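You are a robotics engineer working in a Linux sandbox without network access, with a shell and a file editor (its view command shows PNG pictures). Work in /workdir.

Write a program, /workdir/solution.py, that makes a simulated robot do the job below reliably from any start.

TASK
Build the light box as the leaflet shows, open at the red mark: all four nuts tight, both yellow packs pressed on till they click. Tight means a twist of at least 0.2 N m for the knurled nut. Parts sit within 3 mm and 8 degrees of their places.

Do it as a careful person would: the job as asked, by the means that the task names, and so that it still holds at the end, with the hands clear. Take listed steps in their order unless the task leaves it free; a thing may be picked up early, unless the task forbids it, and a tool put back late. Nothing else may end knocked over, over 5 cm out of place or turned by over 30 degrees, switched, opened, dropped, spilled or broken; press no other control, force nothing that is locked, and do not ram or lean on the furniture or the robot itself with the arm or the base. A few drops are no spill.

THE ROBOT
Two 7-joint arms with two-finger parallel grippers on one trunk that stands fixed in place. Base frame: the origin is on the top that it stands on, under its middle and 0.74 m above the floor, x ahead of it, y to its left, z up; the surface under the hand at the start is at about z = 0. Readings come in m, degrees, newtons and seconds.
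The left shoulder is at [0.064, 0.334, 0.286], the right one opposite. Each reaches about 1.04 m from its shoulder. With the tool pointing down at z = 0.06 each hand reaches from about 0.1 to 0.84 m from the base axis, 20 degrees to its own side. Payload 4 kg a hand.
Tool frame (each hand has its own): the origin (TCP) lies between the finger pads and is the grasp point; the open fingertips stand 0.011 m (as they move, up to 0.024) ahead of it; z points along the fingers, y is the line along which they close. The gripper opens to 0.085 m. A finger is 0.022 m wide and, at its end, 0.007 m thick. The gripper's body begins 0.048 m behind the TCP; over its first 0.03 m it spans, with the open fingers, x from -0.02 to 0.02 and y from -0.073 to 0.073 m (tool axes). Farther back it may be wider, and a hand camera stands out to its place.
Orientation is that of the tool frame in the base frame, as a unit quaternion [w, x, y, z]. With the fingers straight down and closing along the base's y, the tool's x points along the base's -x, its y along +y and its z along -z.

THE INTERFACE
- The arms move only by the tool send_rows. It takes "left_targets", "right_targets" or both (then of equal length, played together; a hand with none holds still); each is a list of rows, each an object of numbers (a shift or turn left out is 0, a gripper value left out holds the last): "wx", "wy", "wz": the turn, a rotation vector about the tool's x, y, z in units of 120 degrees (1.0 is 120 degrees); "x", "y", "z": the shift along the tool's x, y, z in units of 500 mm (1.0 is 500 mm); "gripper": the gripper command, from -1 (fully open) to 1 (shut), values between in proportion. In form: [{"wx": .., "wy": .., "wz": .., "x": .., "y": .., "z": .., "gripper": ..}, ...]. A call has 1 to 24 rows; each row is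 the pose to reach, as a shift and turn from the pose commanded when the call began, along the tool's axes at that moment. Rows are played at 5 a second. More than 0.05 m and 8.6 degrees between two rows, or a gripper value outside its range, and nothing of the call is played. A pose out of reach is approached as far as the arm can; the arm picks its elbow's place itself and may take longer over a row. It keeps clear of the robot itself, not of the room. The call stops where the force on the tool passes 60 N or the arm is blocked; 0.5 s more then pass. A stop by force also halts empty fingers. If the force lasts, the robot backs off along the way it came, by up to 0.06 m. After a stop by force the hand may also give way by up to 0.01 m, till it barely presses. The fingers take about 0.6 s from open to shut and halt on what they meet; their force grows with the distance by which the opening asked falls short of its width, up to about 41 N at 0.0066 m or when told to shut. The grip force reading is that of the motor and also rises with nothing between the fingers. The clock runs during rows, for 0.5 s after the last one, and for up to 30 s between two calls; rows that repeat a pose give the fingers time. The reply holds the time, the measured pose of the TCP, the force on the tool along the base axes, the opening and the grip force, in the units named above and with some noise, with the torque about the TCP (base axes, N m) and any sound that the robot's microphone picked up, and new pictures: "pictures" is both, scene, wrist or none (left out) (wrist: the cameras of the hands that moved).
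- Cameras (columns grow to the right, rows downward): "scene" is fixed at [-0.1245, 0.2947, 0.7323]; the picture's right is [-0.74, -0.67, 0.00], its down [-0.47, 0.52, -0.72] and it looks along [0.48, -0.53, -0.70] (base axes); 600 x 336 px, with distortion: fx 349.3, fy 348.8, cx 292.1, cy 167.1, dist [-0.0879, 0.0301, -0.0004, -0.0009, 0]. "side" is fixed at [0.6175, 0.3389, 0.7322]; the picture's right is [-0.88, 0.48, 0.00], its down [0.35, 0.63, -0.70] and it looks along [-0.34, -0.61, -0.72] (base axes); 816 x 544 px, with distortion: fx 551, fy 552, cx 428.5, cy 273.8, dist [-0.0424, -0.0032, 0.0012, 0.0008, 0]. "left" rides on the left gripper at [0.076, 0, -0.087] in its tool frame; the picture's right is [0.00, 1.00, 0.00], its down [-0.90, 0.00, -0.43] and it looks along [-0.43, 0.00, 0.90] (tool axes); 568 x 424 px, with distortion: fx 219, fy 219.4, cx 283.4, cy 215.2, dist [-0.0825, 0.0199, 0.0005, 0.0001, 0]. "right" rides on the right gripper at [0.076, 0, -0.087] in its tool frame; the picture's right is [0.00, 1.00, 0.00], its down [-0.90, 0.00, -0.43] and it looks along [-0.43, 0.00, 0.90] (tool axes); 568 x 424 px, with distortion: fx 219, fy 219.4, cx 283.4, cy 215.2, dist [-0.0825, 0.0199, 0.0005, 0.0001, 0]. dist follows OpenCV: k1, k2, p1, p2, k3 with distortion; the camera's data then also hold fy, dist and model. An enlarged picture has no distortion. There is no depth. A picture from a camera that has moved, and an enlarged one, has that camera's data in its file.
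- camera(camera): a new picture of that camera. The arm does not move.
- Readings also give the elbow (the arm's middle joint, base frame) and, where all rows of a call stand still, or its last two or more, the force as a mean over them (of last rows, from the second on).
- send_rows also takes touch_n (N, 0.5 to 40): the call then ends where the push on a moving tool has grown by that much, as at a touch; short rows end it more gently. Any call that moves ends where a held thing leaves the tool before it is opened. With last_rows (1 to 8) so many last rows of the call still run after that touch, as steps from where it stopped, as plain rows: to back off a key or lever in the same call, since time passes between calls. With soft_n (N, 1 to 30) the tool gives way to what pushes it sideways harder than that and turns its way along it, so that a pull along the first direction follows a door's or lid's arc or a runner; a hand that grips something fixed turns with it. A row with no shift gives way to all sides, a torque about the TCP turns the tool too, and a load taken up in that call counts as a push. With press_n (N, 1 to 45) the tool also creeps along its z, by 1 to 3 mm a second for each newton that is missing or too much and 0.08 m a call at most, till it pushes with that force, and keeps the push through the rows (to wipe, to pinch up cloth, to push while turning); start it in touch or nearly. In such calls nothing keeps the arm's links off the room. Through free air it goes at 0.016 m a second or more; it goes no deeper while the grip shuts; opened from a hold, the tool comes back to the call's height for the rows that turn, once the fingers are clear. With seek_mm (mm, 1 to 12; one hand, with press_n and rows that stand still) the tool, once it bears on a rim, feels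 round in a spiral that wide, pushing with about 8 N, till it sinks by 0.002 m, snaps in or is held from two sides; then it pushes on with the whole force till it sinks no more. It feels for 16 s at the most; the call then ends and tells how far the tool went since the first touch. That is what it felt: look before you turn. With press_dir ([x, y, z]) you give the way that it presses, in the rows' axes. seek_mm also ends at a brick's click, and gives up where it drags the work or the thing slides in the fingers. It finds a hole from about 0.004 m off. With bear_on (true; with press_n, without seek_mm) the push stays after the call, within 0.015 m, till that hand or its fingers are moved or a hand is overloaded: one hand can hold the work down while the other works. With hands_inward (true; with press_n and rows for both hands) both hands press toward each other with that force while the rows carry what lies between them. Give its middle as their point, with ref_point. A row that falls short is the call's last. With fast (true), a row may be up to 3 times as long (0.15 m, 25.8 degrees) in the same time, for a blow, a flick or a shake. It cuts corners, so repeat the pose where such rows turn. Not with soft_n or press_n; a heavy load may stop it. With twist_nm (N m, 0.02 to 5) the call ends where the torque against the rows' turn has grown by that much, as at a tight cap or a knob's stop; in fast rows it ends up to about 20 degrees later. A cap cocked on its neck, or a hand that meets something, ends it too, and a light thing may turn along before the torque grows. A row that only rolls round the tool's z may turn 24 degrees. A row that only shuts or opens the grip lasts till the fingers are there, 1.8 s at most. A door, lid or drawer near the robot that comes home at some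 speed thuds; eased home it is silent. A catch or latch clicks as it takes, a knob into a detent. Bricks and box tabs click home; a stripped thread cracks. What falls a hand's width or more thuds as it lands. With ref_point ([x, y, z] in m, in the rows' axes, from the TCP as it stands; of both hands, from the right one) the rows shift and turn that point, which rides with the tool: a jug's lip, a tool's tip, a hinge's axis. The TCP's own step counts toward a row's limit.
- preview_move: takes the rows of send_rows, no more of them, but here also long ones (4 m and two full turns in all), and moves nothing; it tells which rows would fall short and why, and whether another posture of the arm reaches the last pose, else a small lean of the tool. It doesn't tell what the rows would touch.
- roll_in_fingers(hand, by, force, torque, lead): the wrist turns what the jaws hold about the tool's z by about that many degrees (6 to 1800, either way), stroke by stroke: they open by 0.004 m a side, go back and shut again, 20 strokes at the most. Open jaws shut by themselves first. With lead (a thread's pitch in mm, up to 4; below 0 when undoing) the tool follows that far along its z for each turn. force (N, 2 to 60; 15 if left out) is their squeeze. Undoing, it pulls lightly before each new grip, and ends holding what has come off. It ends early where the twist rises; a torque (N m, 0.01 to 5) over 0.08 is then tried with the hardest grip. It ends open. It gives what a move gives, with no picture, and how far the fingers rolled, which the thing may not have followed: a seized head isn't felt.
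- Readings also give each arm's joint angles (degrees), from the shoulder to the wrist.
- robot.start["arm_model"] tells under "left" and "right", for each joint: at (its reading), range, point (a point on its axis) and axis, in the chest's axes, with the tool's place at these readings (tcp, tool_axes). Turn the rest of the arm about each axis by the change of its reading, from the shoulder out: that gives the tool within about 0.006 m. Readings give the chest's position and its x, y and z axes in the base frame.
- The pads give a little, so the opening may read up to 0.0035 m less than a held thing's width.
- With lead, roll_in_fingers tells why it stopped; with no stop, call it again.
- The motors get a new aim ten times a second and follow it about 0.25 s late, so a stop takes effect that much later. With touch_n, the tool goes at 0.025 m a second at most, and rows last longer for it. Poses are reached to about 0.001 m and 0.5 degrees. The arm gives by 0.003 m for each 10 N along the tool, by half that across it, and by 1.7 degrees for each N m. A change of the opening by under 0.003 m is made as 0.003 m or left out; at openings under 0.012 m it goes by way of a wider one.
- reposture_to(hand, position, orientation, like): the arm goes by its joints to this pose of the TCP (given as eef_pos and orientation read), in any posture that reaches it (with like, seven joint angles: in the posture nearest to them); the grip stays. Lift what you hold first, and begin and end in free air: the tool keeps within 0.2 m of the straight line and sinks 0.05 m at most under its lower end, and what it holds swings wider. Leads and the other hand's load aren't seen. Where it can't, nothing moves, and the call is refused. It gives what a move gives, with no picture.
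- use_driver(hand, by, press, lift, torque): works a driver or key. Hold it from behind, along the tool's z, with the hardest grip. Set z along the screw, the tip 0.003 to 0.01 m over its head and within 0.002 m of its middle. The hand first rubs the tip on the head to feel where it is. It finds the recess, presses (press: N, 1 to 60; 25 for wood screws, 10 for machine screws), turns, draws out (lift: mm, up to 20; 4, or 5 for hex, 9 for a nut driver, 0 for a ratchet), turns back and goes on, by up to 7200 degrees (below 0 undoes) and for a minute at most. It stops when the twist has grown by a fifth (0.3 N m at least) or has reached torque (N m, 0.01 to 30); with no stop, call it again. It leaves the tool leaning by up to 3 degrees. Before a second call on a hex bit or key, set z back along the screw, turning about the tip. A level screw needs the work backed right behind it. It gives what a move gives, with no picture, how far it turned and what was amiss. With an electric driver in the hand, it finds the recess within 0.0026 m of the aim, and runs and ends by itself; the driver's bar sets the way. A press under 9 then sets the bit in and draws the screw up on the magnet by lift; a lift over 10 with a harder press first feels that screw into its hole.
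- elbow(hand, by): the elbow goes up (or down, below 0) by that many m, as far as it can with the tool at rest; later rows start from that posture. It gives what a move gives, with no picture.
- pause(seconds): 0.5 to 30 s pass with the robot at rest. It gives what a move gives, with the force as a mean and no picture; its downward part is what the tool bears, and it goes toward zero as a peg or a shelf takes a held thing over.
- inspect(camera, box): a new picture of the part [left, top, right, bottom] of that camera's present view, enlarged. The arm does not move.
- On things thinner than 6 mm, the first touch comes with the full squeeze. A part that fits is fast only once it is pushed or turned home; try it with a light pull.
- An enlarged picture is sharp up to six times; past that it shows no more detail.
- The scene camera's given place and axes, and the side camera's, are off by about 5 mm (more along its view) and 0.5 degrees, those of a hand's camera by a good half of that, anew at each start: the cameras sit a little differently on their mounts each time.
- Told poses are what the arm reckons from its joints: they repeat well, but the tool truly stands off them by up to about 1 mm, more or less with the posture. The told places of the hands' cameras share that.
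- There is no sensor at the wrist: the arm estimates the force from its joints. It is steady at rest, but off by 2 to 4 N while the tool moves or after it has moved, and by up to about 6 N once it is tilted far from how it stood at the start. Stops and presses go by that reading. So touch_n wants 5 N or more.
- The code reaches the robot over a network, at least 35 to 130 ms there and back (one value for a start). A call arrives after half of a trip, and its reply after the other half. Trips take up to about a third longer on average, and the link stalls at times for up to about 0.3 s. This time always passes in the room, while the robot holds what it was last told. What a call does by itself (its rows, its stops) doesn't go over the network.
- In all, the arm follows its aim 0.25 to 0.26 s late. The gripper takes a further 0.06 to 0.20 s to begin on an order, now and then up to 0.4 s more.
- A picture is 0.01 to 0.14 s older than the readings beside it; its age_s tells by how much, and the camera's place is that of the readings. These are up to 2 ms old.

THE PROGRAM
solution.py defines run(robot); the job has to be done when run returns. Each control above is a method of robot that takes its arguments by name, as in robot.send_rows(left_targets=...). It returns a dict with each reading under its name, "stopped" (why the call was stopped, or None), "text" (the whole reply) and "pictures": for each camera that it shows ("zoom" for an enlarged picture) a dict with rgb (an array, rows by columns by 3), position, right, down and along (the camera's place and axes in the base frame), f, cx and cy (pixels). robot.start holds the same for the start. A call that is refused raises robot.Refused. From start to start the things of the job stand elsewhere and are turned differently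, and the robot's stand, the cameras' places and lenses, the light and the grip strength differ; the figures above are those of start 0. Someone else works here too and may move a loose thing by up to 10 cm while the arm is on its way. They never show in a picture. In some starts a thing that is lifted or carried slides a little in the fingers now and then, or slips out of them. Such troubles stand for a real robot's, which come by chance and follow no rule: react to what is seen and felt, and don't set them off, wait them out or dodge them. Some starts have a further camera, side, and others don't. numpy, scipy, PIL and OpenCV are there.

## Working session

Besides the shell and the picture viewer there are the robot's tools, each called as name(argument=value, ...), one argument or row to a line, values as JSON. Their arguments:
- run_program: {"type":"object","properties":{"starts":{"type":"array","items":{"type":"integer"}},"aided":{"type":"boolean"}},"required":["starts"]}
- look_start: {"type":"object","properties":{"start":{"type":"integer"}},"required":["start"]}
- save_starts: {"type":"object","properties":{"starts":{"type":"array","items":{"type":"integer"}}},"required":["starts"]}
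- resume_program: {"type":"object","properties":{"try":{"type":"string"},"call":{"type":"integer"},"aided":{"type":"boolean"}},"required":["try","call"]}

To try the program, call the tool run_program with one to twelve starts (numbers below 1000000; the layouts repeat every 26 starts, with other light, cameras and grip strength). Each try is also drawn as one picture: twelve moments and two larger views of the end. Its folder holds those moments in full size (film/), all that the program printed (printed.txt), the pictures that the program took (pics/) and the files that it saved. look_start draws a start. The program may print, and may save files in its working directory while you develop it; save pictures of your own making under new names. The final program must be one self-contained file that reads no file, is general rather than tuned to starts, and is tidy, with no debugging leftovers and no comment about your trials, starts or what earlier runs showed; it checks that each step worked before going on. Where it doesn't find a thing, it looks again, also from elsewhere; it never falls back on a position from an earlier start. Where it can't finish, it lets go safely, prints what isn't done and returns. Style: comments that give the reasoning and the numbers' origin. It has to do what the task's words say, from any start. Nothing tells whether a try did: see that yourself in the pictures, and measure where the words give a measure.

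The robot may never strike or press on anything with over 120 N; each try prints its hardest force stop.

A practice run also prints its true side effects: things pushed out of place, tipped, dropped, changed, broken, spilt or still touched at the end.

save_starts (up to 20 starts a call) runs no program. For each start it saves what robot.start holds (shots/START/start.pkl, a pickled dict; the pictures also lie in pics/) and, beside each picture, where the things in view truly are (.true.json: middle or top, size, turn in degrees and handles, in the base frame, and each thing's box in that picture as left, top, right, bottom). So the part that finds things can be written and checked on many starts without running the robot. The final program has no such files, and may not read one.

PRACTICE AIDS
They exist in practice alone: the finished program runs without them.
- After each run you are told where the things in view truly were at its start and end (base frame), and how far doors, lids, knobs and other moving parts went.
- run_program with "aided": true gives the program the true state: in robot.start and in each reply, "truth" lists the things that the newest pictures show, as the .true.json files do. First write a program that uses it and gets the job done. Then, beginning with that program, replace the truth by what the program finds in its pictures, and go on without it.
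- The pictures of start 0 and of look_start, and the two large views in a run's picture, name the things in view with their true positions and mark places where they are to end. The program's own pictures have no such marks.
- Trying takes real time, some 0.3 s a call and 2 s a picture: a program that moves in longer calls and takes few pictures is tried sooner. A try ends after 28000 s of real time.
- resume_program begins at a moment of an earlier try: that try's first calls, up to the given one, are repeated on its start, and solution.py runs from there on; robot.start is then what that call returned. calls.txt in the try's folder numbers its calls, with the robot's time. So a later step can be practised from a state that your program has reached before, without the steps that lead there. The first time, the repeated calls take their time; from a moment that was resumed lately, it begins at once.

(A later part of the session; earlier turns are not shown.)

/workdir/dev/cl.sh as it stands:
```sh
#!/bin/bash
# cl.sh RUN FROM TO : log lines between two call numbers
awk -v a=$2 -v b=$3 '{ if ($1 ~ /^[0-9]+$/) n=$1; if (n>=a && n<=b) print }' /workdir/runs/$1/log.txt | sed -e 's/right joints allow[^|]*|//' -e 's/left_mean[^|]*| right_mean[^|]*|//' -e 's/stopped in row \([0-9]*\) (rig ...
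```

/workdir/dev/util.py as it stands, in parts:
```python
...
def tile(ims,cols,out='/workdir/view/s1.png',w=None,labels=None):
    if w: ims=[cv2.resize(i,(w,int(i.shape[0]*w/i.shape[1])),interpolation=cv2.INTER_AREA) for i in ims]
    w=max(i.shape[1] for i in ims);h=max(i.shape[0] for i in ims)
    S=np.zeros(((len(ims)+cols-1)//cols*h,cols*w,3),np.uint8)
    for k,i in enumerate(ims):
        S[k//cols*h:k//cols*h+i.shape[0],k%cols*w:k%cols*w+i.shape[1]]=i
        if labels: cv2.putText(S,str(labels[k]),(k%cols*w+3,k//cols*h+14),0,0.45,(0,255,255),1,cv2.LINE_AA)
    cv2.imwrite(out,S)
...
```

run_program(
  starts=[16,17,18,19,20,21],
  aided=true,
)

```text
start 16: the program ran to its end; ended at 1315 s after 570 calls; force stops 0; side effects: box post3 is still touched; picture: runs/032_start16/film.png
truly, at the start (base frame, m): light box base middle [0.403, -0.009, 0.078], turned -92.0 degrees; grooved post middle [0.485, -0.25, 0.065], turned -93.0 degrees; grooved post middle [0.481, -0.319, 0.065], turned -93.0 degrees; grooved post middle [0.422, -0.246, 0.065], turned -93.0 degrees; grooved post middle [0.417, -0.316, 0.065], turned -93.0 degrees; diffuser panel middle [0.398, 0.258, 0.059], turned -96.0 degrees; diffuser panel middle [0.437, 0.254, 0.059], turned -96.0 degrees; backdrop panel middle [0.477, 0.25, 0.059], turned -96.0 degrees; sample puck middle [0.555, -0.352, 0.012], turned 65.0 degrees; top rail middle [0.271, 0.199, 0.016], turned -95.0 degrees; light bar middle [0.195, 0.008, 0.02], turned -101.0 degrees; top rail middle [0.327, 0.194, 0.016], turned -95.0 degrees; light bar middle [0.248, -0.002, 0.02], turned -101.0 degrees; knurled nut middle [0.228, -0.269, 0.008], turned -160.0 degrees; knurled nut middle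 [0.05, -0.177, 0.008], turned 64.0 degrees; knurled nut middle [0.301, -0.197, 0.008], turned -113.0 degrees
truly, at the end (base frame, m): light box base middle [0.379, 0.045, 0.089], turned 39.0 degrees; grooved post middle [0.481, 0.068, 0.073], turned 129.0 degrees; grooved post middle [0.268, 0.039, 0.09], turned -51.0 degrees; grooved post middle [0.408, 0.153, 0.091], turned 39.0 degrees; grooved post middle [0.478, 0.064, 0.22], turned -141.0 degrees; diffuser panel middle [0.407, 0.259, 0.059], turned -94.0 degrees; diffuser panel middle [0.447, 0.256, 0.059], turned -94.0 degrees; backdrop panel middle [0.487, 0.255, 0.059], turned -94.0 degrees; sample puck middle [0.374, 0.053, 0.032], turned -169.0 degrees; top rail middle [0.271, 0.199, 0.016], turned -95.0 degrees; light bar middle [0.182, 0.007, 0.02], turned -95.0 degrees; top rail middle [0.327, 0.194, 0.016], turned -95.0 degrees; light bar middle [0.234, 0.0, 0.02], turned -96.0 degrees; knurled nut middle [0.228, -0.269, 0.008], turned -160.0 degrees; knurled nut middle [0.05, -0.177, 0.008], turned 64.0 degrees; knurled nut middle [0.301, -0.197, 0.008], turned -113.0 degrees
left 14 calls 568 t 1314.5 events 36

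start 17: the program ran to its end; ended at 837 s after 308 calls; force stops 0; side effects: post board is still touched; picture: runs/032_start17/film.png
truly, at the start (base frame, m): light box base middle [0.44, -0.058, 0.078], turned -90.0 degrees; grooved post middle [0.487, -0.213, 0.065], turned -92.0 degrees; grooved post middle [0.485, -0.283, 0.065], turned -92.0 degrees; grooved post middle [0.423, -0.211, 0.065], turned -92.0 degrees; grooved post middle [0.421, -0.281, 0.065], turned -92.0 degrees; diffuser panel middle [0.388, 0.195, 0.059], turned -74.0 degrees; diffuser panel middle [0.427, 0.206, 0.059], turned -74.0 degrees; backdrop panel middle [0.465, 0.217, 0.059], turned -74.0 degrees; sample puck middle [0.491, -0.355, 0.012], turned 163.0 degrees; top rail middle [0.236, 0.186, 0.016], turned -111.0 degrees; light bar middle [0.216, -0.046, 0.02], turned -89.0 degrees; top rail middle [0.288, 0.166, 0.016], turned -111.0 degrees; light bar middle [0.161, -0.008, 0.008], turned -93.0 degrees; knurled nut middle [0.282, -0.161, 0.008], turned -91.0 degrees; knurled nut middle [0.192, -0.223, 0.008], turned -78.0 degrees; knurled nut middle [0.371, -0.278, 0.008], turned 7.0 degrees
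truly, at the end (base frame, m): light box base middle [0.44, -0.058, 0.078], turned -90.0 degrees; grooved post middle [0.486, -0.213, 0.065], turned -101.0 degrees; grooved post middle [0.523, -0.23, 0.012], turned -1.0 degrees; grooved post middle [0.423, -0.211, 0.065], turned -92.0 degrees; grooved post middle [0.421, -0.281, 0.065], turned -92.0 degrees; diffuser panel middle [0.388, 0.195, 0.059], turned -74.0 degrees; diffuser panel middle [0.427, 0.206, 0.059], turned -74.0 degrees; backdrop panel middle [0.465, 0.217, 0.059], turned -74.0 degrees; sample puck middle [0.441, -0.058, 0.02], turned 81.0 degrees; top rail middle [0.236, 0.186, 0.016], turned -111.0 degrees; light bar middle [0.216, -0.046, 0.02], turned -89.0 degrees; top rail middle [0.288, 0.166, 0.016], turned -111.0 degrees; light bar middle [0.161, -0.008, 0.008], turned -93.0 degrees; knurled nut middle [0.282, -0.161, 0.008], turned -91.0 degrees; knurled nut middle [0.192, -0.223, 0.008], turned -78.0 degrees; knurled nut middle [0.371, -0.278, 0.008], turned 7.0 degrees
left 17 calls 306 t 836.8 events 32

start 18: the program ran to its end; ended at 740 s after 333 calls; force stops 0; side effects: none; picture: runs/032_start18/film.png
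truly, at the start (base frame, m): light box base middle [0.419, -0.02, 0.078], turned -99.0 degrees; grooved post middle [0.503, -0.195, 0.065], turned -89.0 degrees; grooved post middle [0.504, -0.265, 0.065], turned -89.0 degrees; grooved post middle [0.439, -0.196, 0.065], turned -89.0 degrees; grooved post middle [0.44, -0.266, 0.065], turned -89.0 degrees; diffuser panel middle [0.365, 0.23, 0.059], turned -89.0 degrees; diffuser panel middle [0.405, 0.231, 0.059], turned -89.0 degrees; backdrop panel middle [0.445, 0.232, 0.059], turned -89.0 degrees; sample puck middle [0.424, -0.355, 0.012], turned -35.0 degrees; top rail middle [0.159, 0.202, 0.016], turned -110.0 degrees; light bar middle [0.186, -0.017, 0.02], turned -103.0 degrees; top rail middle [0.211, 0.183, 0.016], turned -110.0 degrees; light bar middle [0.238, -0.03, 0.02], turned -103.0 degrees; knurled nut middle [0.135, -0.174, 0.008], turned -123.0 degrees; knurled nut middle [0.242, -0.185, 0.008], turned -53.0 degrees; knurled nut middle [0.341, -0.273, 0.008], turned -73.0 degrees
truly, at the end (base frame, m): light box base middle [0.419, -0.02, 0.078], turned -99.0 degrees; grooved post middle [0.469, -0.119, 0.069], turned 81.0 degrees; grooved post middle [0.531, -0.204, 0.017], turned 3.0 degrees; grooved post middle [0.34, -0.098, 0.069], turned -100.0 degrees; grooved post middle [0.37, 0.079, 0.069], turned -9.0 degrees; diffuser panel middle [0.365, 0.23, 0.059], turned -89.0 degrees; diffuser panel middle [0.405, 0.231, 0.059], turned -89.0 degrees; backdrop panel middle [0.445, 0.232, 0.059], turned -89.0 degrees; sample puck middle [0.419, -0.02, 0.02], turned -39.0 degrees; top rail middle [0.159, 0.202, 0.016], turned -110.0 degrees; light bar middle [0.186, -0.017, 0.02],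 turned -103.0 degrees; top rail middle [0.211, 0.183, 0.016], turned -110.0 degrees; light bar middle [0.238, -0.03, 0.02], turned -103.0 degrees; knurled nut middle [0.135, -0.174, 0.008], turned -123.0 degrees; knurled nut middle [0.242, -0.185, 0.008], turned -53.0 degrees; knurled nut middle [0.341, -0.273, 0.008], turned -73.0 degrees
left 14 calls 331 t 732.2 events 26

start 19: the program ran to its end; ended at 3865 s after 1241 calls; force stops 0; side effects: box post2 was dropped, not set down; box rail1 was dropped, not set down; box nut3 was dropped, not set down; box puck was dropped, not set down; box nut2 was dropped, not set down; picture: runs/032_start19/film.png
truly, at the start (base frame, m): light box base middle [0.422, -0.038, 0.078], turned -97.0 degrees; grooved post middle [0.48, -0.252, 0.065], turned -79.0 degrees; grooved post middle [0.494, -0.321, 0.065], turned -79.0 degrees; grooved post middle [0.418, -0.265, 0.065], turned -79.0 degrees; grooved post middle [0.431, -0.333, 0.065], turned -79.0 degrees; diffuser panel middle [0.408, 0.188, 0.059], turned -90.0 degrees; diffuser panel middle [0.448, 0.188, 0.059], turned -90.0 degrees; backdrop panel middle [0.488, 0.188, 0.059], turned -90.0 degrees; sample puck middle [0.141, -0.098, 0.012], turned 149.0 degrees; top rail middle [0.244, 0.197, 0.016], turned -65.0 degrees; light bar middle [0.22, -0.01, 0.02], turned -81.0 degrees; top rail middle [0.295, 0.221, 0.016], turned -65.0 degrees; light bar middle [0.273, -0.001, 0.02], turned -81.0 degrees; knurled nut middle [0.203, -0.205, 0.008], turned 165.0 degrees; knurled nut middle [0.133, -0.254, 0.008], turned 45.0 degrees; knurled nut middle [0.259, -0.203, 0.008], turned -163.0 degrees
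truly, at the end (base frame, m): light box base middle [0.421, -0.037, 0.078], turned -97.0 degrees; grooved post middle [0.346, -0.118, 0.069], turned -97.0 degrees; grooved post middle [0.475, -0.135, 0.069], turned -97.0 degrees; grooved post middle [0.369, 0.06, 0.069], turned 83.0 degrees; grooved post middle [0.498, 0.044, 0.069], turned -8.0 degrees; diffuser panel middle [0.434, 0.053, 0.068], turned 173.0 degrees; diffuser panel middle [0.411, -0.126, 0.068], turned 173.0 degrees; backdrop panel middle [0.487, -0.046, 0.068], turned -97.0 degrees; sample puck middle [0.421, -0.038, 0.02], turned 116.0 degrees; top rail middle [0.411, -0.127, 0.128], turned 173.0 degrees; light bar middle [0.358, -0.029, 0.14], turned -97.0 degrees; top rail middle [0.433, 0.052, 0.128], turned 173.0 degrees; light bar middle [0.486, -0.045, 0.14], turned -97.0 degrees; knurled nut middle [0.368, 0.06, 0.152], turned -172.0 degrees; knurled nut middle [0.346, -0.118, 0.152], turned 56.0 degrees; knurled nut middle [0.172, -0.128, 0.011], turned -16.0 degrees
left 4 calls 1239 t 3836.8 events 108

start 20: the program ran to its end; ended at 1844 s after 570 calls; force stops 0; side effects: none; picture: runs/032_start20/film.png
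truly, at the start (base frame, m): light box base middle [0.403, -0.178, 0.078], turned -89.0 degrees; grooved post middle [0.488, -0.363, 0.065], turned -102.0 degrees; grooved post middle [0.473, -0.431, 0.065], turned -102.0 degrees; grooved post middle [0.425, -0.349, 0.065], turned -102.0 degrees; grooved post middle [0.41, -0.418, 0.065], turned -102.0 degrees; diffuser panel middle [0.371, 0.079, 0.059], turned -83.0 degrees; diffuser panel middle [0.411, 0.084, 0.059], turned -83.0 degrees; backdrop panel middle [0.451, 0.089, 0.059], turned -83.0 degrees; sample puck middle [0.475, -0.52, 0.012], turned 71.0 degrees; top rail middle [0.24, 0.087, 0.016], turned -80.0 degrees; light bar middle [0.23, -0.18, 0.02], turned -90.0 degrees; top rail middle [0.295, 0.096, 0.016], turned -80.0 degrees; light bar middle [0.171, 0.0, 0.008], turned -89.0 degrees; knurled nut middle [0.144, -0.202, 0.008], turned 176.0 degrees; knurled nut middle [0.139, -0.396, 0.008], turned 59.0 degrees; knurled nut middle [0.277, -0.322, 0.008], turned -5.0 degrees
truly, at the end (base frame, m): light box base middle [0.403, -0.178, 0.078], turned -89.0 degrees; grooved post middle [0.34, -0.269, 0.069], turned -89.0 degrees; grooved post middle [0.337, -0.089, 0.069], turned -89.0 degrees; grooved post middle [0.47, -0.267, 0.069], turned -89.0 degrees; grooved post middle [0.393, -0.39, 0.067], turned -112.0 degrees; diffuser panel middle [0.371, 0.079, 0.059], turned -83.0 degrees; diffuser panel middle [0.411, 0.084, 0.059], turned -83.0 degrees; backdrop panel middle [0.451, 0.089, 0.059], turned -83.0 degrees; sample puck middle [0.403, -0.178, 0.02], turned 58.0 degrees; top rail middle [0.24, 0.087, 0.016], turned -80.0 degrees; light bar middle [0.23, -0.18, 0.02], turned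 -90.0 degrees; top rail middle [0.295, 0.096, 0.016], turned -80.0 degrees; light bar middle [0.171, 0.0, 0.008], turned -89.0 degrees; knurled nut middle [0.144, -0.202, 0.008], turned 176.0 degrees; knurled nut middle [0.139, -0.396, 0.008], turned 59.0 degrees; knurled nut middle [0.277, -0.322, 0.008], turned -5.0 degrees
left 14 calls 568 t 1831.0 events 66

start 21: the program ran to its end; ended at 1223 s after 467 calls; force stops 0; side effects: box post2 on the floor; picture: runs/032_start21/film.png
truly, at the start (base frame, m): light box base middle [0.433, -0.184, 0.078], turned -87.0 degrees; grooved post middle [0.484, -0.353, 0.065], turned -96.0 degrees; grooved post middle [0.476, -0.422, 0.065], turned -96.0 degrees; grooved post middle [0.42, -0.345, 0.065], turned -96.0 degrees; grooved post middle [0.413, -0.415, 0.065], turned -96.0 degrees; diffuser panel middle [0.409, 0.056, 0.059], turned -79.0 degrees; diffuser panel middle [0.449, 0.063, 0.059], turned -79.0 degrees; backdrop panel middle [0.488, 0.071, 0.059], turned -79.0 degrees; sample puck middle [0.112, -0.235, 0.012], turned 80.0 degrees; top rail middle [0.261, 0.037, 0.016], turned -100.0 degrees; light bar middle [0.221, -0.16, 0.02], turned -90.0 degrees; top rail middle [0.316, 0.027, 0.016], turned -100.0 degrees; light bar middle [0.174, 0.078, 0.008], turned 87.0 degrees; knurled nut middle [0.225, -0.394, 0.008], turned -49.0 degrees; knurled nut middle [0.213, -0.313, 0.008], turned 171.0 degrees; knurled nut middle [0.286, -0.363, 0.008], turned -74.0 degrees
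truly, at the end (base frame, m): light box base middle [0.433, -0.184, 0.078], turned -87.0 degrees; grooved post middle [0.503, -0.271, 0.069], turned -87.0 degrees; grooved post middle [0.373, -0.277, 0.069], turned -87.0 degrees; grooved post middle [0.168, 0.51, -0.728], turned -172.0 degrees; grooved post middle [0.363, -0.098, 0.069], turned -87.0 degrees; diffuser panel middle [0.409, 0.056, 0.059], turned -79.0 degrees; diffuser panel middle [0.449, 0.063, 0.059], turned -79.0 degrees; backdrop panel middle [0.488, 0.071, 0.059], turned -79.0 degrees; sample puck middle [0.434, -0.184, 0.02], turned -76.0 degrees; top rail middle [0.262, 0.036, 0.016], turned -100.0 degrees; light bar middle [0.221, -0.16, 0.02], turned -90.0 degrees; top rail middle [0.317, 0.026, 0.016], turned -100.0 degrees; light bar middle [0.174, 0.078, 0.008], turned 87.0 degrees; knurled nut middle [0.225, -0.394, 0.008], turned -49.0 degrees; knurled nut middle [0.213, -0.313, 0.008], turned 171.0 degrees; knurled nut middle [0.286, -0.363, 0.008], turned -74.0 degrees
left 14 calls 465 t 1216.5 events 39
```

```bash
cd /workdir; for s in 16 17 18 20 21; do echo "== $s"; cut -c1-120 runs/032_start$s/ev.txt | awk '!s[$0]++' | head -17; done
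```

```text
== 16
40 puck: INJECTED rise (554.9 -352.2 52.5)
   exam 6 puck q 0.75 (556.8 -360.5 13.0) tilt 0 TRUE-EST (0.2 0.5 -1.0) tilt 0
101 post: INJECTED box (347.5 70.1 194.7)
   odd grooved post tilt 82 [0.42, -0.159, 0.02]
   exam 18 post/1 q 0.86 (420.4 -159.0 19.9) tilt 8 TRUE-EST (-0.4 0.0 0.1) tilt 82
205 post: the fingers met something at the post
   exam 44 post/1 q 0.83 (420.3 -159.0 20.1) tilt 8 TRUE-EST (-0.3 -0.0 -0.1) tilt 82
234 post: the fingers met something at the post
   exam 49 post/1 q 0.86 (420.2 -159.2 19.5) tilt 8 TRUE-EST (-0.2 0.2 0.5) tilt 82
264 post: the fingers met something at the post
   exam 54 post/1 q 0.83 (420.4 -159.2 19.5) tilt 8 TRUE-EST (-0.4 0.2 0.5) tilt 82
293 post: the fingers met something at the post
   exam 59 post/1 q 0.89 (420.1 -159.2 20.1) tilt 8 TRUE-EST (-0.1 0.2 -0.1) tilt 82
   exam 66 post q 0.88 (219.7 -200.0 55.5) tilt 0 TRUE-EST (0.3 0.0 -0.5) tilt 180
379 post: the part slipped out of the jaws
388 post: the arm was stopped on its way
   odd light box base tilt 9 [0.382, 0.044, 0.089]
== 17
41 puck: INJECTED box (435.6 -50.8 194.5)
   odd sample puck tilt 158 [0.343, -0.116, 0.02]
   exam 6 puck q 0.74 (343.3 -115.4 20.2) tilt 22 TRUE-EST (-0.3 -0.6 -0.2) tilt 158
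100 post: INJECTED rise (487.0 -280.8 112.9)
   odd grooved post tilt 90 [0.523, -0.23, 0.012]
   odd sample puck tilt 180 [0.441, -0.058, 0.02]
   exam 18 post/1 q 0.87 (523.7 -229.4 12.4) tilt 0 TRUE-EST (-0.7 -0.6 -0.4) tilt 90
129 post: the fingers met something at the post
   exam 23 post/1 q 0.89 (523.7 -229.4 12.3) tilt 0 TRUE-EST (-0.7 -0.6 -0.3) tilt 90
158 post: the fingers met something at the post
   exam 28 post/1 q 0.84 (523.6 -229.4 12.1) tilt 0 TRUE-EST (-0.6 -0.6 -0.1) tilt 90
188 post: the fingers met something at the post
   exam 33 post/1 q 0.85 (523.6 -229.2 12.5) tilt 1 TRUE-EST (-0.6 -0.8 -0.5) tilt 90
217 post: the fingers met something at the post
   exam 38 post/1 q 0.81 (523.6 -229.4 12.7) tilt 0 TRUE-EST (-0.6 -0.6 -0.7) tilt 90
247 post: the fingers met something at the post
   exam 43 post/1 q 0.84 (523.6 -229.5 13.0) tilt 1 TRUE-EST (-0.6 -0.5 -1.0) tilt 90
== 18
39 puck: INJECTED rise (411.3 -355.7 145.3)
   exam 6 puck q 0.85 (386.8 -355.0 12.9) tilt 0 TRUE-EST (0.2 0.0 -0.9) tilt 0
97 post: INJECTED rise (511.1 -261.5 145.8)
   odd grooved post tilt 90 [0.531, -0.204, 0.017]
   exam 18 post/1 q 0.56 (534.9 -203.4 11.8) tilt 4 TRUE-EST (-3.9 -0.6 5.2) tilt 90
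   exam 21 post q 0.00 (361.9 70.9 67.8) tilt 1 
   exam 24 post q 0.21 (238.4 -22.2 55.3) tilt 4 TRUE-EST (-0.4 -7.8 -35.3) tilt 0
   exam 27 post/1 q 0.16 (216.1 -8.6 17.3) tilt 8 TRUE-EST (21.9 -21.4 2.7) tilt 0
   exam 30 post q 0.34 (392.4 396.2 60.7) tilt 6 
   exam 33 post q 0.40 (588.7 18.8 68.9) tilt 18 
223 post: no post is in sight that the hand can get at
   exam 57 post/1 q 0.96 (530.7 -204.0 16.6) tilt 38 TRUE-EST (0.3 0.0 0.4) tilt 90
243 post: no post is in sight that the hand can get at
258 post: no post is in sight that the hand can get at
272 post: no post is in sight that the hand can get at
287 post: no post is in sight that the hand can get at
302 post: no post is in sight that the hand can get at
== 20
39 puck: INJECTED rise (463.3 -528.3 168.6)
   exam 6 puck q 0.82 (388.1 -570.1 12.4) tilt 0 TRUE-EST (-0.1 0.1 -0.4) tilt 0
95 post: INJECTED rise (407.1 -414.5 80.5)
   odd grooved post tilt 35 [0.395, -0.391, 0.068]
   exam 17 post/1 q 0.36 (168.4 48.8 13.5) tilt 8 
   exam 20 post/1 q 0.40 (191.9 -46.6 34.3) tilt 12 
   exam 23 post q 0.44 (389.8 -390.4 63.2) tilt 30 TRUE-EST (5.2 -0.6 4.8) tilt 35
   exam 26 post/1 q 0.33 (231.2 -150.1 23.3) tilt 13 TRUE-EST (-1.2 -29.9 -3.3) tilt 0
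   exam 29 post q 0.29 (352.3 306.7 63.7) tilt 2 
214 post: no post is in sight that the hand can get at
   odd grooved post tilt 37 [0.393, -0.39, 0.067]
   exam 53 post/1 q 0.32 (534.7 -89.8 24.2) tilt 27 
   exam 56 post q 0.52 (386.6 -387.7 62.7) tilt 30 TRUE-EST (6.4 -2.3 4.3) tilt 37
   exam 59 post/1 q 0.34 (169.9 -26.4 23.0) tilt 7 TRUE-EST (1.1 26.4 -15.0) tilt 0
   exam 62 post/1 q 0.34 (229.4 -144.3 33.3) tilt 11 TRUE-EST (0.6 -35.7 -13.3) tilt 0
   exam 65 post/1 q 0.38 (592.6 330.8 14.4) tilt 7 
   exam 68 post/1 q 0.38 (538.4 -47.2 20.6) tilt 11 
== 21
40 puck: INJECTED box (434.2 -176.3 196.0)
   odd sample puck tilt 15 [0.459, -0.313, 0.018]
   exam 6 puck q 0.89 (459.0 -313.8 17.7) tilt 15 TRUE-EST (0.0 0.8 0.3) tilt 15
60 puck: the hand can't get at the puck
74 puck: the hand can't get at the puck
100 puck: the part slipped out of the jaws
   odd sample puck tilt 30 [0.519, -0.131, 0.023]
   exam 11 puck q 0.83 (519.7 -131.9 22.4) tilt 30 TRUE-EST (-0.7 0.9 0.6) tilt 30
159 post: INJECTED box (352.5 -82.8 195.2)
   odd grooved post tilt 90 [0.354, -0.005, 0.012]
   exam 23 post/1 q 0.90 (354.5 -5.9 11.6) tilt 0 TRUE-EST (-0.5 0.9 0.4) tilt 90
254 post: no post is in sight that the hand can get at
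268 post: no post is in sight that the hand can get at
282 post: no post is in sight that the hand can get at
304 post: the fingers met something at the post
   exam 49 post/1 q 0.91 (354.6 -6.1 11.6) tilt 0 TRUE-EST (-0.6 1.1 0.4) tilt 90
333 post: the fingers met something at the post
```

```bash
cd /workdir && dev/cl.sh 032_start16 368 390 190 | cut -c1-190; echo; dev/cl.sh 032_start16 196 205 130 | grep -v FIT;  dev/cl.sh 032_start17 120 129 130 | grep -v FIT; python - <<'E'
exec(open('/workdir/dev/util.py').read())
L=[('16',18),('16',19),('17',18),('17',19),('18',57),('18',58),('20',56),('20',57),('21',23)]
tile([cv2.imread(f'runs/032_start{s}/fits/{n:03d}.jpg') for s,n in L],3,w=500)
E
```

```text
368 send 4  t 931.6 p 228.9 -201.4 134.4 F [0.9, 3.2, -1.2] w 24.0 44.8  
369 send 11  t 934.5 p 229.3 -201.9 299.2 F [0.8, 2.6, -1.5] w 24.0 44.8  
370 repo 0  t 939.3 p 471.1 69.6 298.7 F [1.1, 1.8, 1.5] w 24.0 44.6  
  FIT 71 gauge pic 371 q 0.71 n 191 (-0.0 -0.1 0.0 0.0 0.0 0.0)
  FIT 72 gauge pic 371 q 0.85 n 198 (-0.3 -0.1 12.8 -0.0 0.7 -0.0)
  GAUGE (-0.3 -0.1 -0.2 0.1 0.3 -0.0) TRUE-EST (-0.5 -0.0 0.4) tilt 179
  FIT 73 sight pic 372 q 0.92 n 94 (1.0 -0.1 0.0 0.0 0.0 -0.3)
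  FIT 74 sight pic 373 q 0.92 n 84 (-0.7 -0.4 0.0 0.0 0.0 0.0)
374 send 1  t 940.9 p 470.9 69.5 298.2 F [-0.1, 2.2, 1.4] w 24.0 44.8  
375 send 1 touch_n=12 t 942.3 p 470.8 69.0 279.5 F [-0.4, 1.2, 1.7] w 24.0 45.0  
376 send 2 touch_n=8 t 943.5 p 470.7 68.6 264.2 F [0.4, 2.4, 1.1] w 24.0 45.1  
377 send 10 touch_n=5 t 946.1 p 471.1 69.1 255.3 F [0.7, 1.0, 1.0] w 24.0 45.1  
378 send 24 touch_n=8 t 951.5 p 470.8 69.1 184.0 F [0.7, 2.0, 1.5] w 24.0 44.7  
379 send 23 touch_n=8 t 954.8 p 470.9 69.3 151.9 F [0.8, 2.4, 3.7] w 5.6 43.5 stopped in row 13 (right hand): the held thing left the tool; the commanded pose is now th 
PRINT post: the part slipped out of the jaws
380 repo 0  t 955.9 p 470.9 69.3 151.9 F [0.8, 2.2, 3.4] w 5.6 43.7  
381 send 5  t 957.5 p 469.7 68.2 218.4 F [-1.0, 0.3, -11.7] w 5.6 43.7  
382 repo 0  t 964.3 p 458.1 -317.8 350.0 F [0.5, 1.1, -17.9] w 5.6 43.8  
384 repo 0  t 967.7 p 457.9 -48.0 350.1 F [-0.4, 0.4, -16.7] w 5.6 43.6  
386 repo 0  t 969.3 p 427.4 56.3 349.6 F [0.6, -0.9, -18.0] w 5.6 43.9  
388 repo 0  t 970.3 p 424.8 60.3 365.5 F [0.0, 3.1, -1.1] w 0.0 32.8 stopped (right hand): the held thing left the tool; the commanded pose is now the measured heard: thud
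PRINT post: the arm was stopped on its way
389 repo 0  t 971.4 p 426.4 58.2 364.2 F [1.3, 0.7, 0.6] w 0.0 32.4  
390 repo 0  t 974.9 p 457.6 -269.8 350.3 F [1.5, -0.5, 0.5] w 0.0 32.2  

196 send 5  t 435.5 p 464.1 -101.4 219.7 F [0.7, -0.1, 0.4] w 38.4 0.1  
SPOT build post [0.84 0.93] TRUE-EST (-0.3 0.1 0.0) tilt 0
CHECKPOINT 197 STEP 4 post
  PLAN post/1 (420.4 -159.0 19.9) cost inf
RELAY post/1 post 14 False
  PLAN post/1 (360.0 -280.0 12.0) cost inf
  PLAN post/1 (120.0 0.0 12.0) cost inf
  PLAN post/1 (80.0 40.0 12.0) cost inf
  PLAN post/1 (100.0 -60.0 12.0) cost inf
  PLAN post/1 (140.0 60.0 12.0) cost inf
  PLAN post/1 (220.0 -180.0 12.0) cost inf
  PLAN post/1 (220.0 -180.0 12.0) cost 5.8
  PLAN post/1 (160.0 -140.0 12.0) cost 5.8
  PLAN post/1 (100.0 -120.0 12.0) cost inf
  PLAN post/1 (100.0 -120.0 12.0) cost 7.8
  PLAN post/1 (100.0 100.0 12.0) cost inf
  PLAN post/1 (100.0 100.0 12.0) cost inf
  PLAN post/1 (100.0 100.0 12.0) cost 6.3
  PLAN post/1 (100.0 100.0 12.0) cost 6.0
  PLAN post/1 (180.0 -220.0 12.0) cost inf
  PLAN post/1 (420.4 -159.0 19.9) cost 3.0
TAKE post/1 [420.5 -157.3 8.1 -102.4°] lean 6 at (26.7 0.0 27.4) turn 0 0
198 send 1 grip 0.11 t 438.9 p 464.0 -101.6 219.2 F [0.7, -0.1, 0.3] w 38.4 0.0  
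199 repo 0  t 443.3 p 416.0 -187.0 221.0 F [0.2, 1.0, -0.6] w 38.4 0.0  
201 send 1  t 444.3 p 416.0 -186.8 220.9 F [0.3, 1.1, -0.6] w 38.4 0.0  
202 send 7 touch_n=12 t 450.4 p 415.6 -186.9 82.8 F [0.8, 0.0, 2.2] w 38.4 0.0  
204 send 3 touch_n=8 t 452.2 p 415.4 -187.1 57.9 F [-0.4, 1.1, 0.8] w 38.4 0.1  
205 send 7 touch_n=8 t 454.1 p 414.7 -186.8 44.8 F [1.0, 1.4, 3.7] w 38.4 0.0 TOUCH 6  
PRINT post: the fingers met something at the post
120 repo 0  t 299.6 p 409.7 -285.0 225.2 F [1.0, 2.6, -1.8] w 32.3 0.0  
EXAMINE [18, 19, 20] post/1 q 0.90 (525.1 -228.5 11.2) tilt 1 -> post/1 q 0.87 (523.7 -229.4 12.4) tilt 0 TRUE-EST (-0.7 -0.6 -0.4
SURVEY base [441.1 -56.5 0.0 -89.4°] wall -0.444 mount (-0.9 1.7 -1.4 -0.3 0.2 0.0) post[421.7 -280.1 10.0 88.1°] post[487.5 -212.
CHECKPOINT 121 STEP 1 post
  PLAN post/1 (523.7 -229.4 12.4) cost inf
RELAY post/1 post 14 False
  PLAN post/1 (400.0 -340.0 12.0) cost 6.8
  PLAN post/1 (460.0 -340.0 12.0) cost 11.6
  PLAN post/1 (320.0 -320.0 12.0) cost inf
  PLAN post/1 (320.0 -40.0 12.0) cost inf
  PLAN post/1 (100.0 -40.0 12.0) cost inf
  PLAN post/1 (280.0 -280.0 12.0) cost inf
  PLAN post/1 (100.0 80.0 12.0) cost inf
  PLAN post/1 (80.0 -100.0 12.0) cost inf
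  PLAN post/1 (240.0 -320.0 12.0) cost inf
  PLAN post/1 (120.0 -160.0 12.0) cost 6.3
  PLAN post/1 (523.7 -229.4 12.4) cost 6.8
TAKE post/1 [523.7 -229.4 0.4 -91.0°] lean 18 at (29.9 0.0 28.6) turn 0 0
122 send 1 grip 0.11 t 312.3 p 409.9 -284.6 225.4 F [0.6, 2.6, -1.5] w 38.4 0.1  
123 repo 0  t 314.3 p 523.0 -258.9 220.6 F [0.6, 1.9, 0.0] w 38.4 0.0  
125 send 1  t 315.5 p 524.2 -259.7 221.4 F [0.4, 1.5, 0.0] w 38.4 0.0  
126 send 8 touch_n=12 t 321.8 p 523.9 -260.1 80.1 F [-0.1, 0.7, 0.3] w 38.4 0.1  
128 send 3 touch_n=8 t 323.7 p 522.9 -260.4 55.5 F [0.8, -1.5, 0.8] w 38.4 0.2  
129 send 7 touch_n=8 t 325.9 p 523.6 -260.4 34.8 F [0.8, 0.2, 0.8] w 38.4 0.1 TOUCH 7  
PRINT post: the fingers met something at the post
```

View /workdir/view/s1.png

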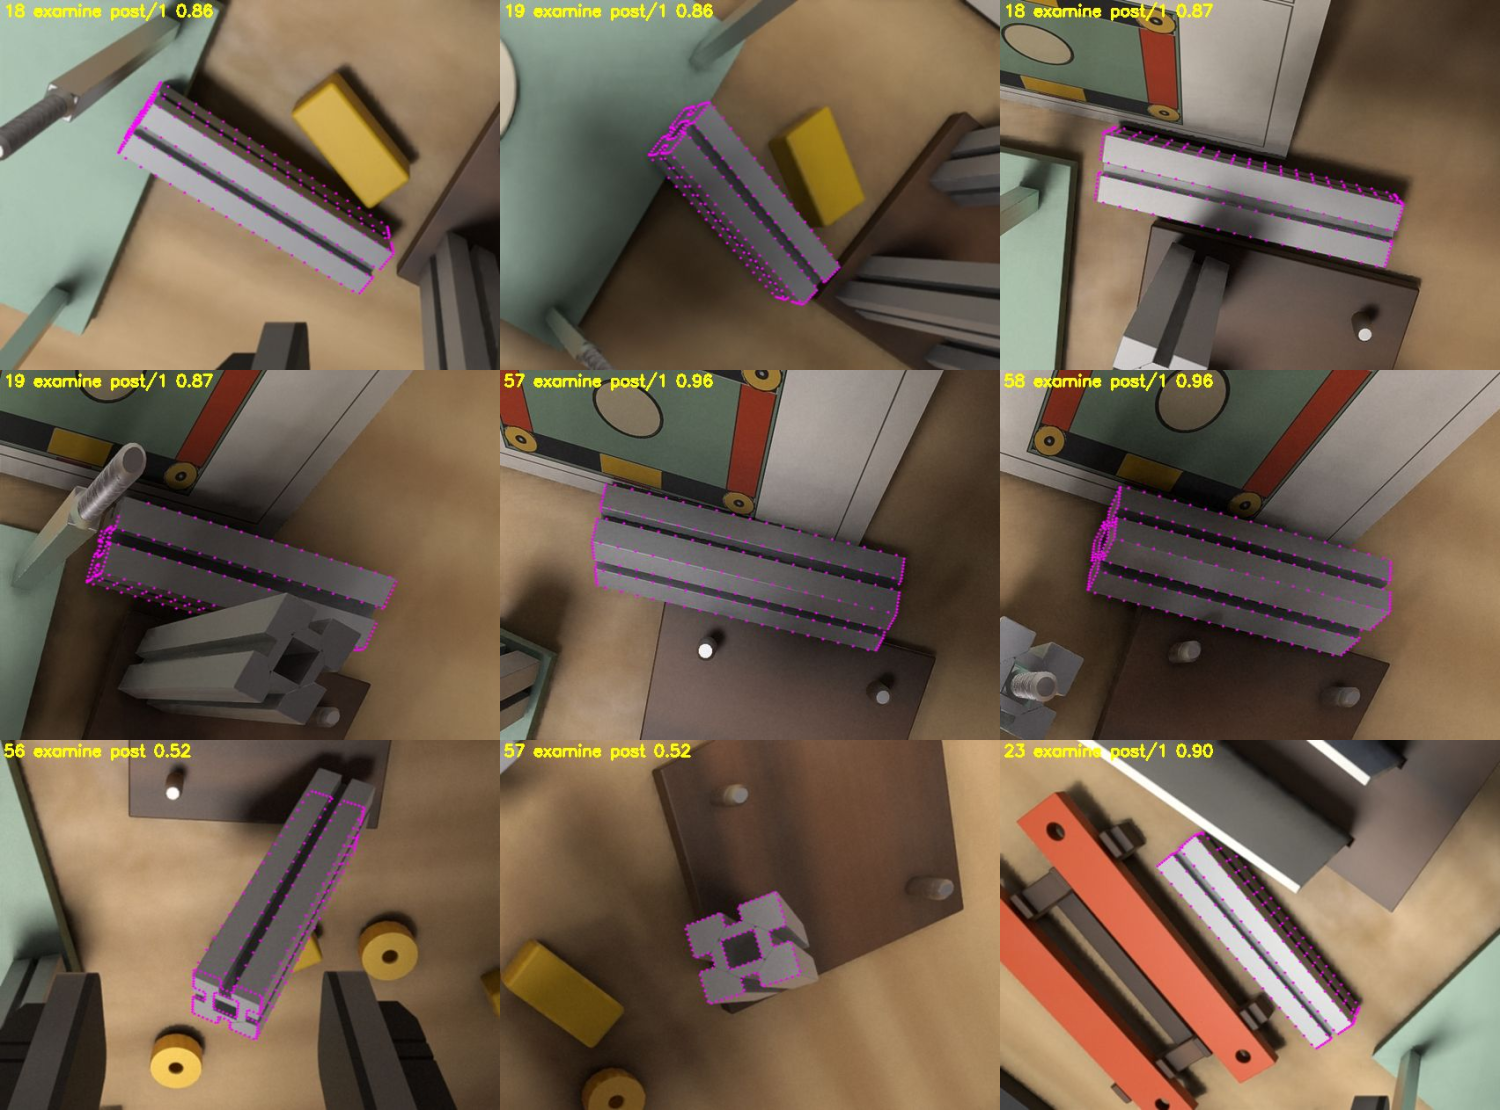

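```bash
cd /workdir && wc -l src/*
```

```text
   91 src/10_base.py
   83 src/20_shapes.py
  191 src/25_parts.py
  182 src/30_vision.py
  129 src/40_arm.py
  187 src/50_scene.py
  163 src/60_plan.py
  294 src/70_job.py
  308 src/80_build.py
 1628 total
```

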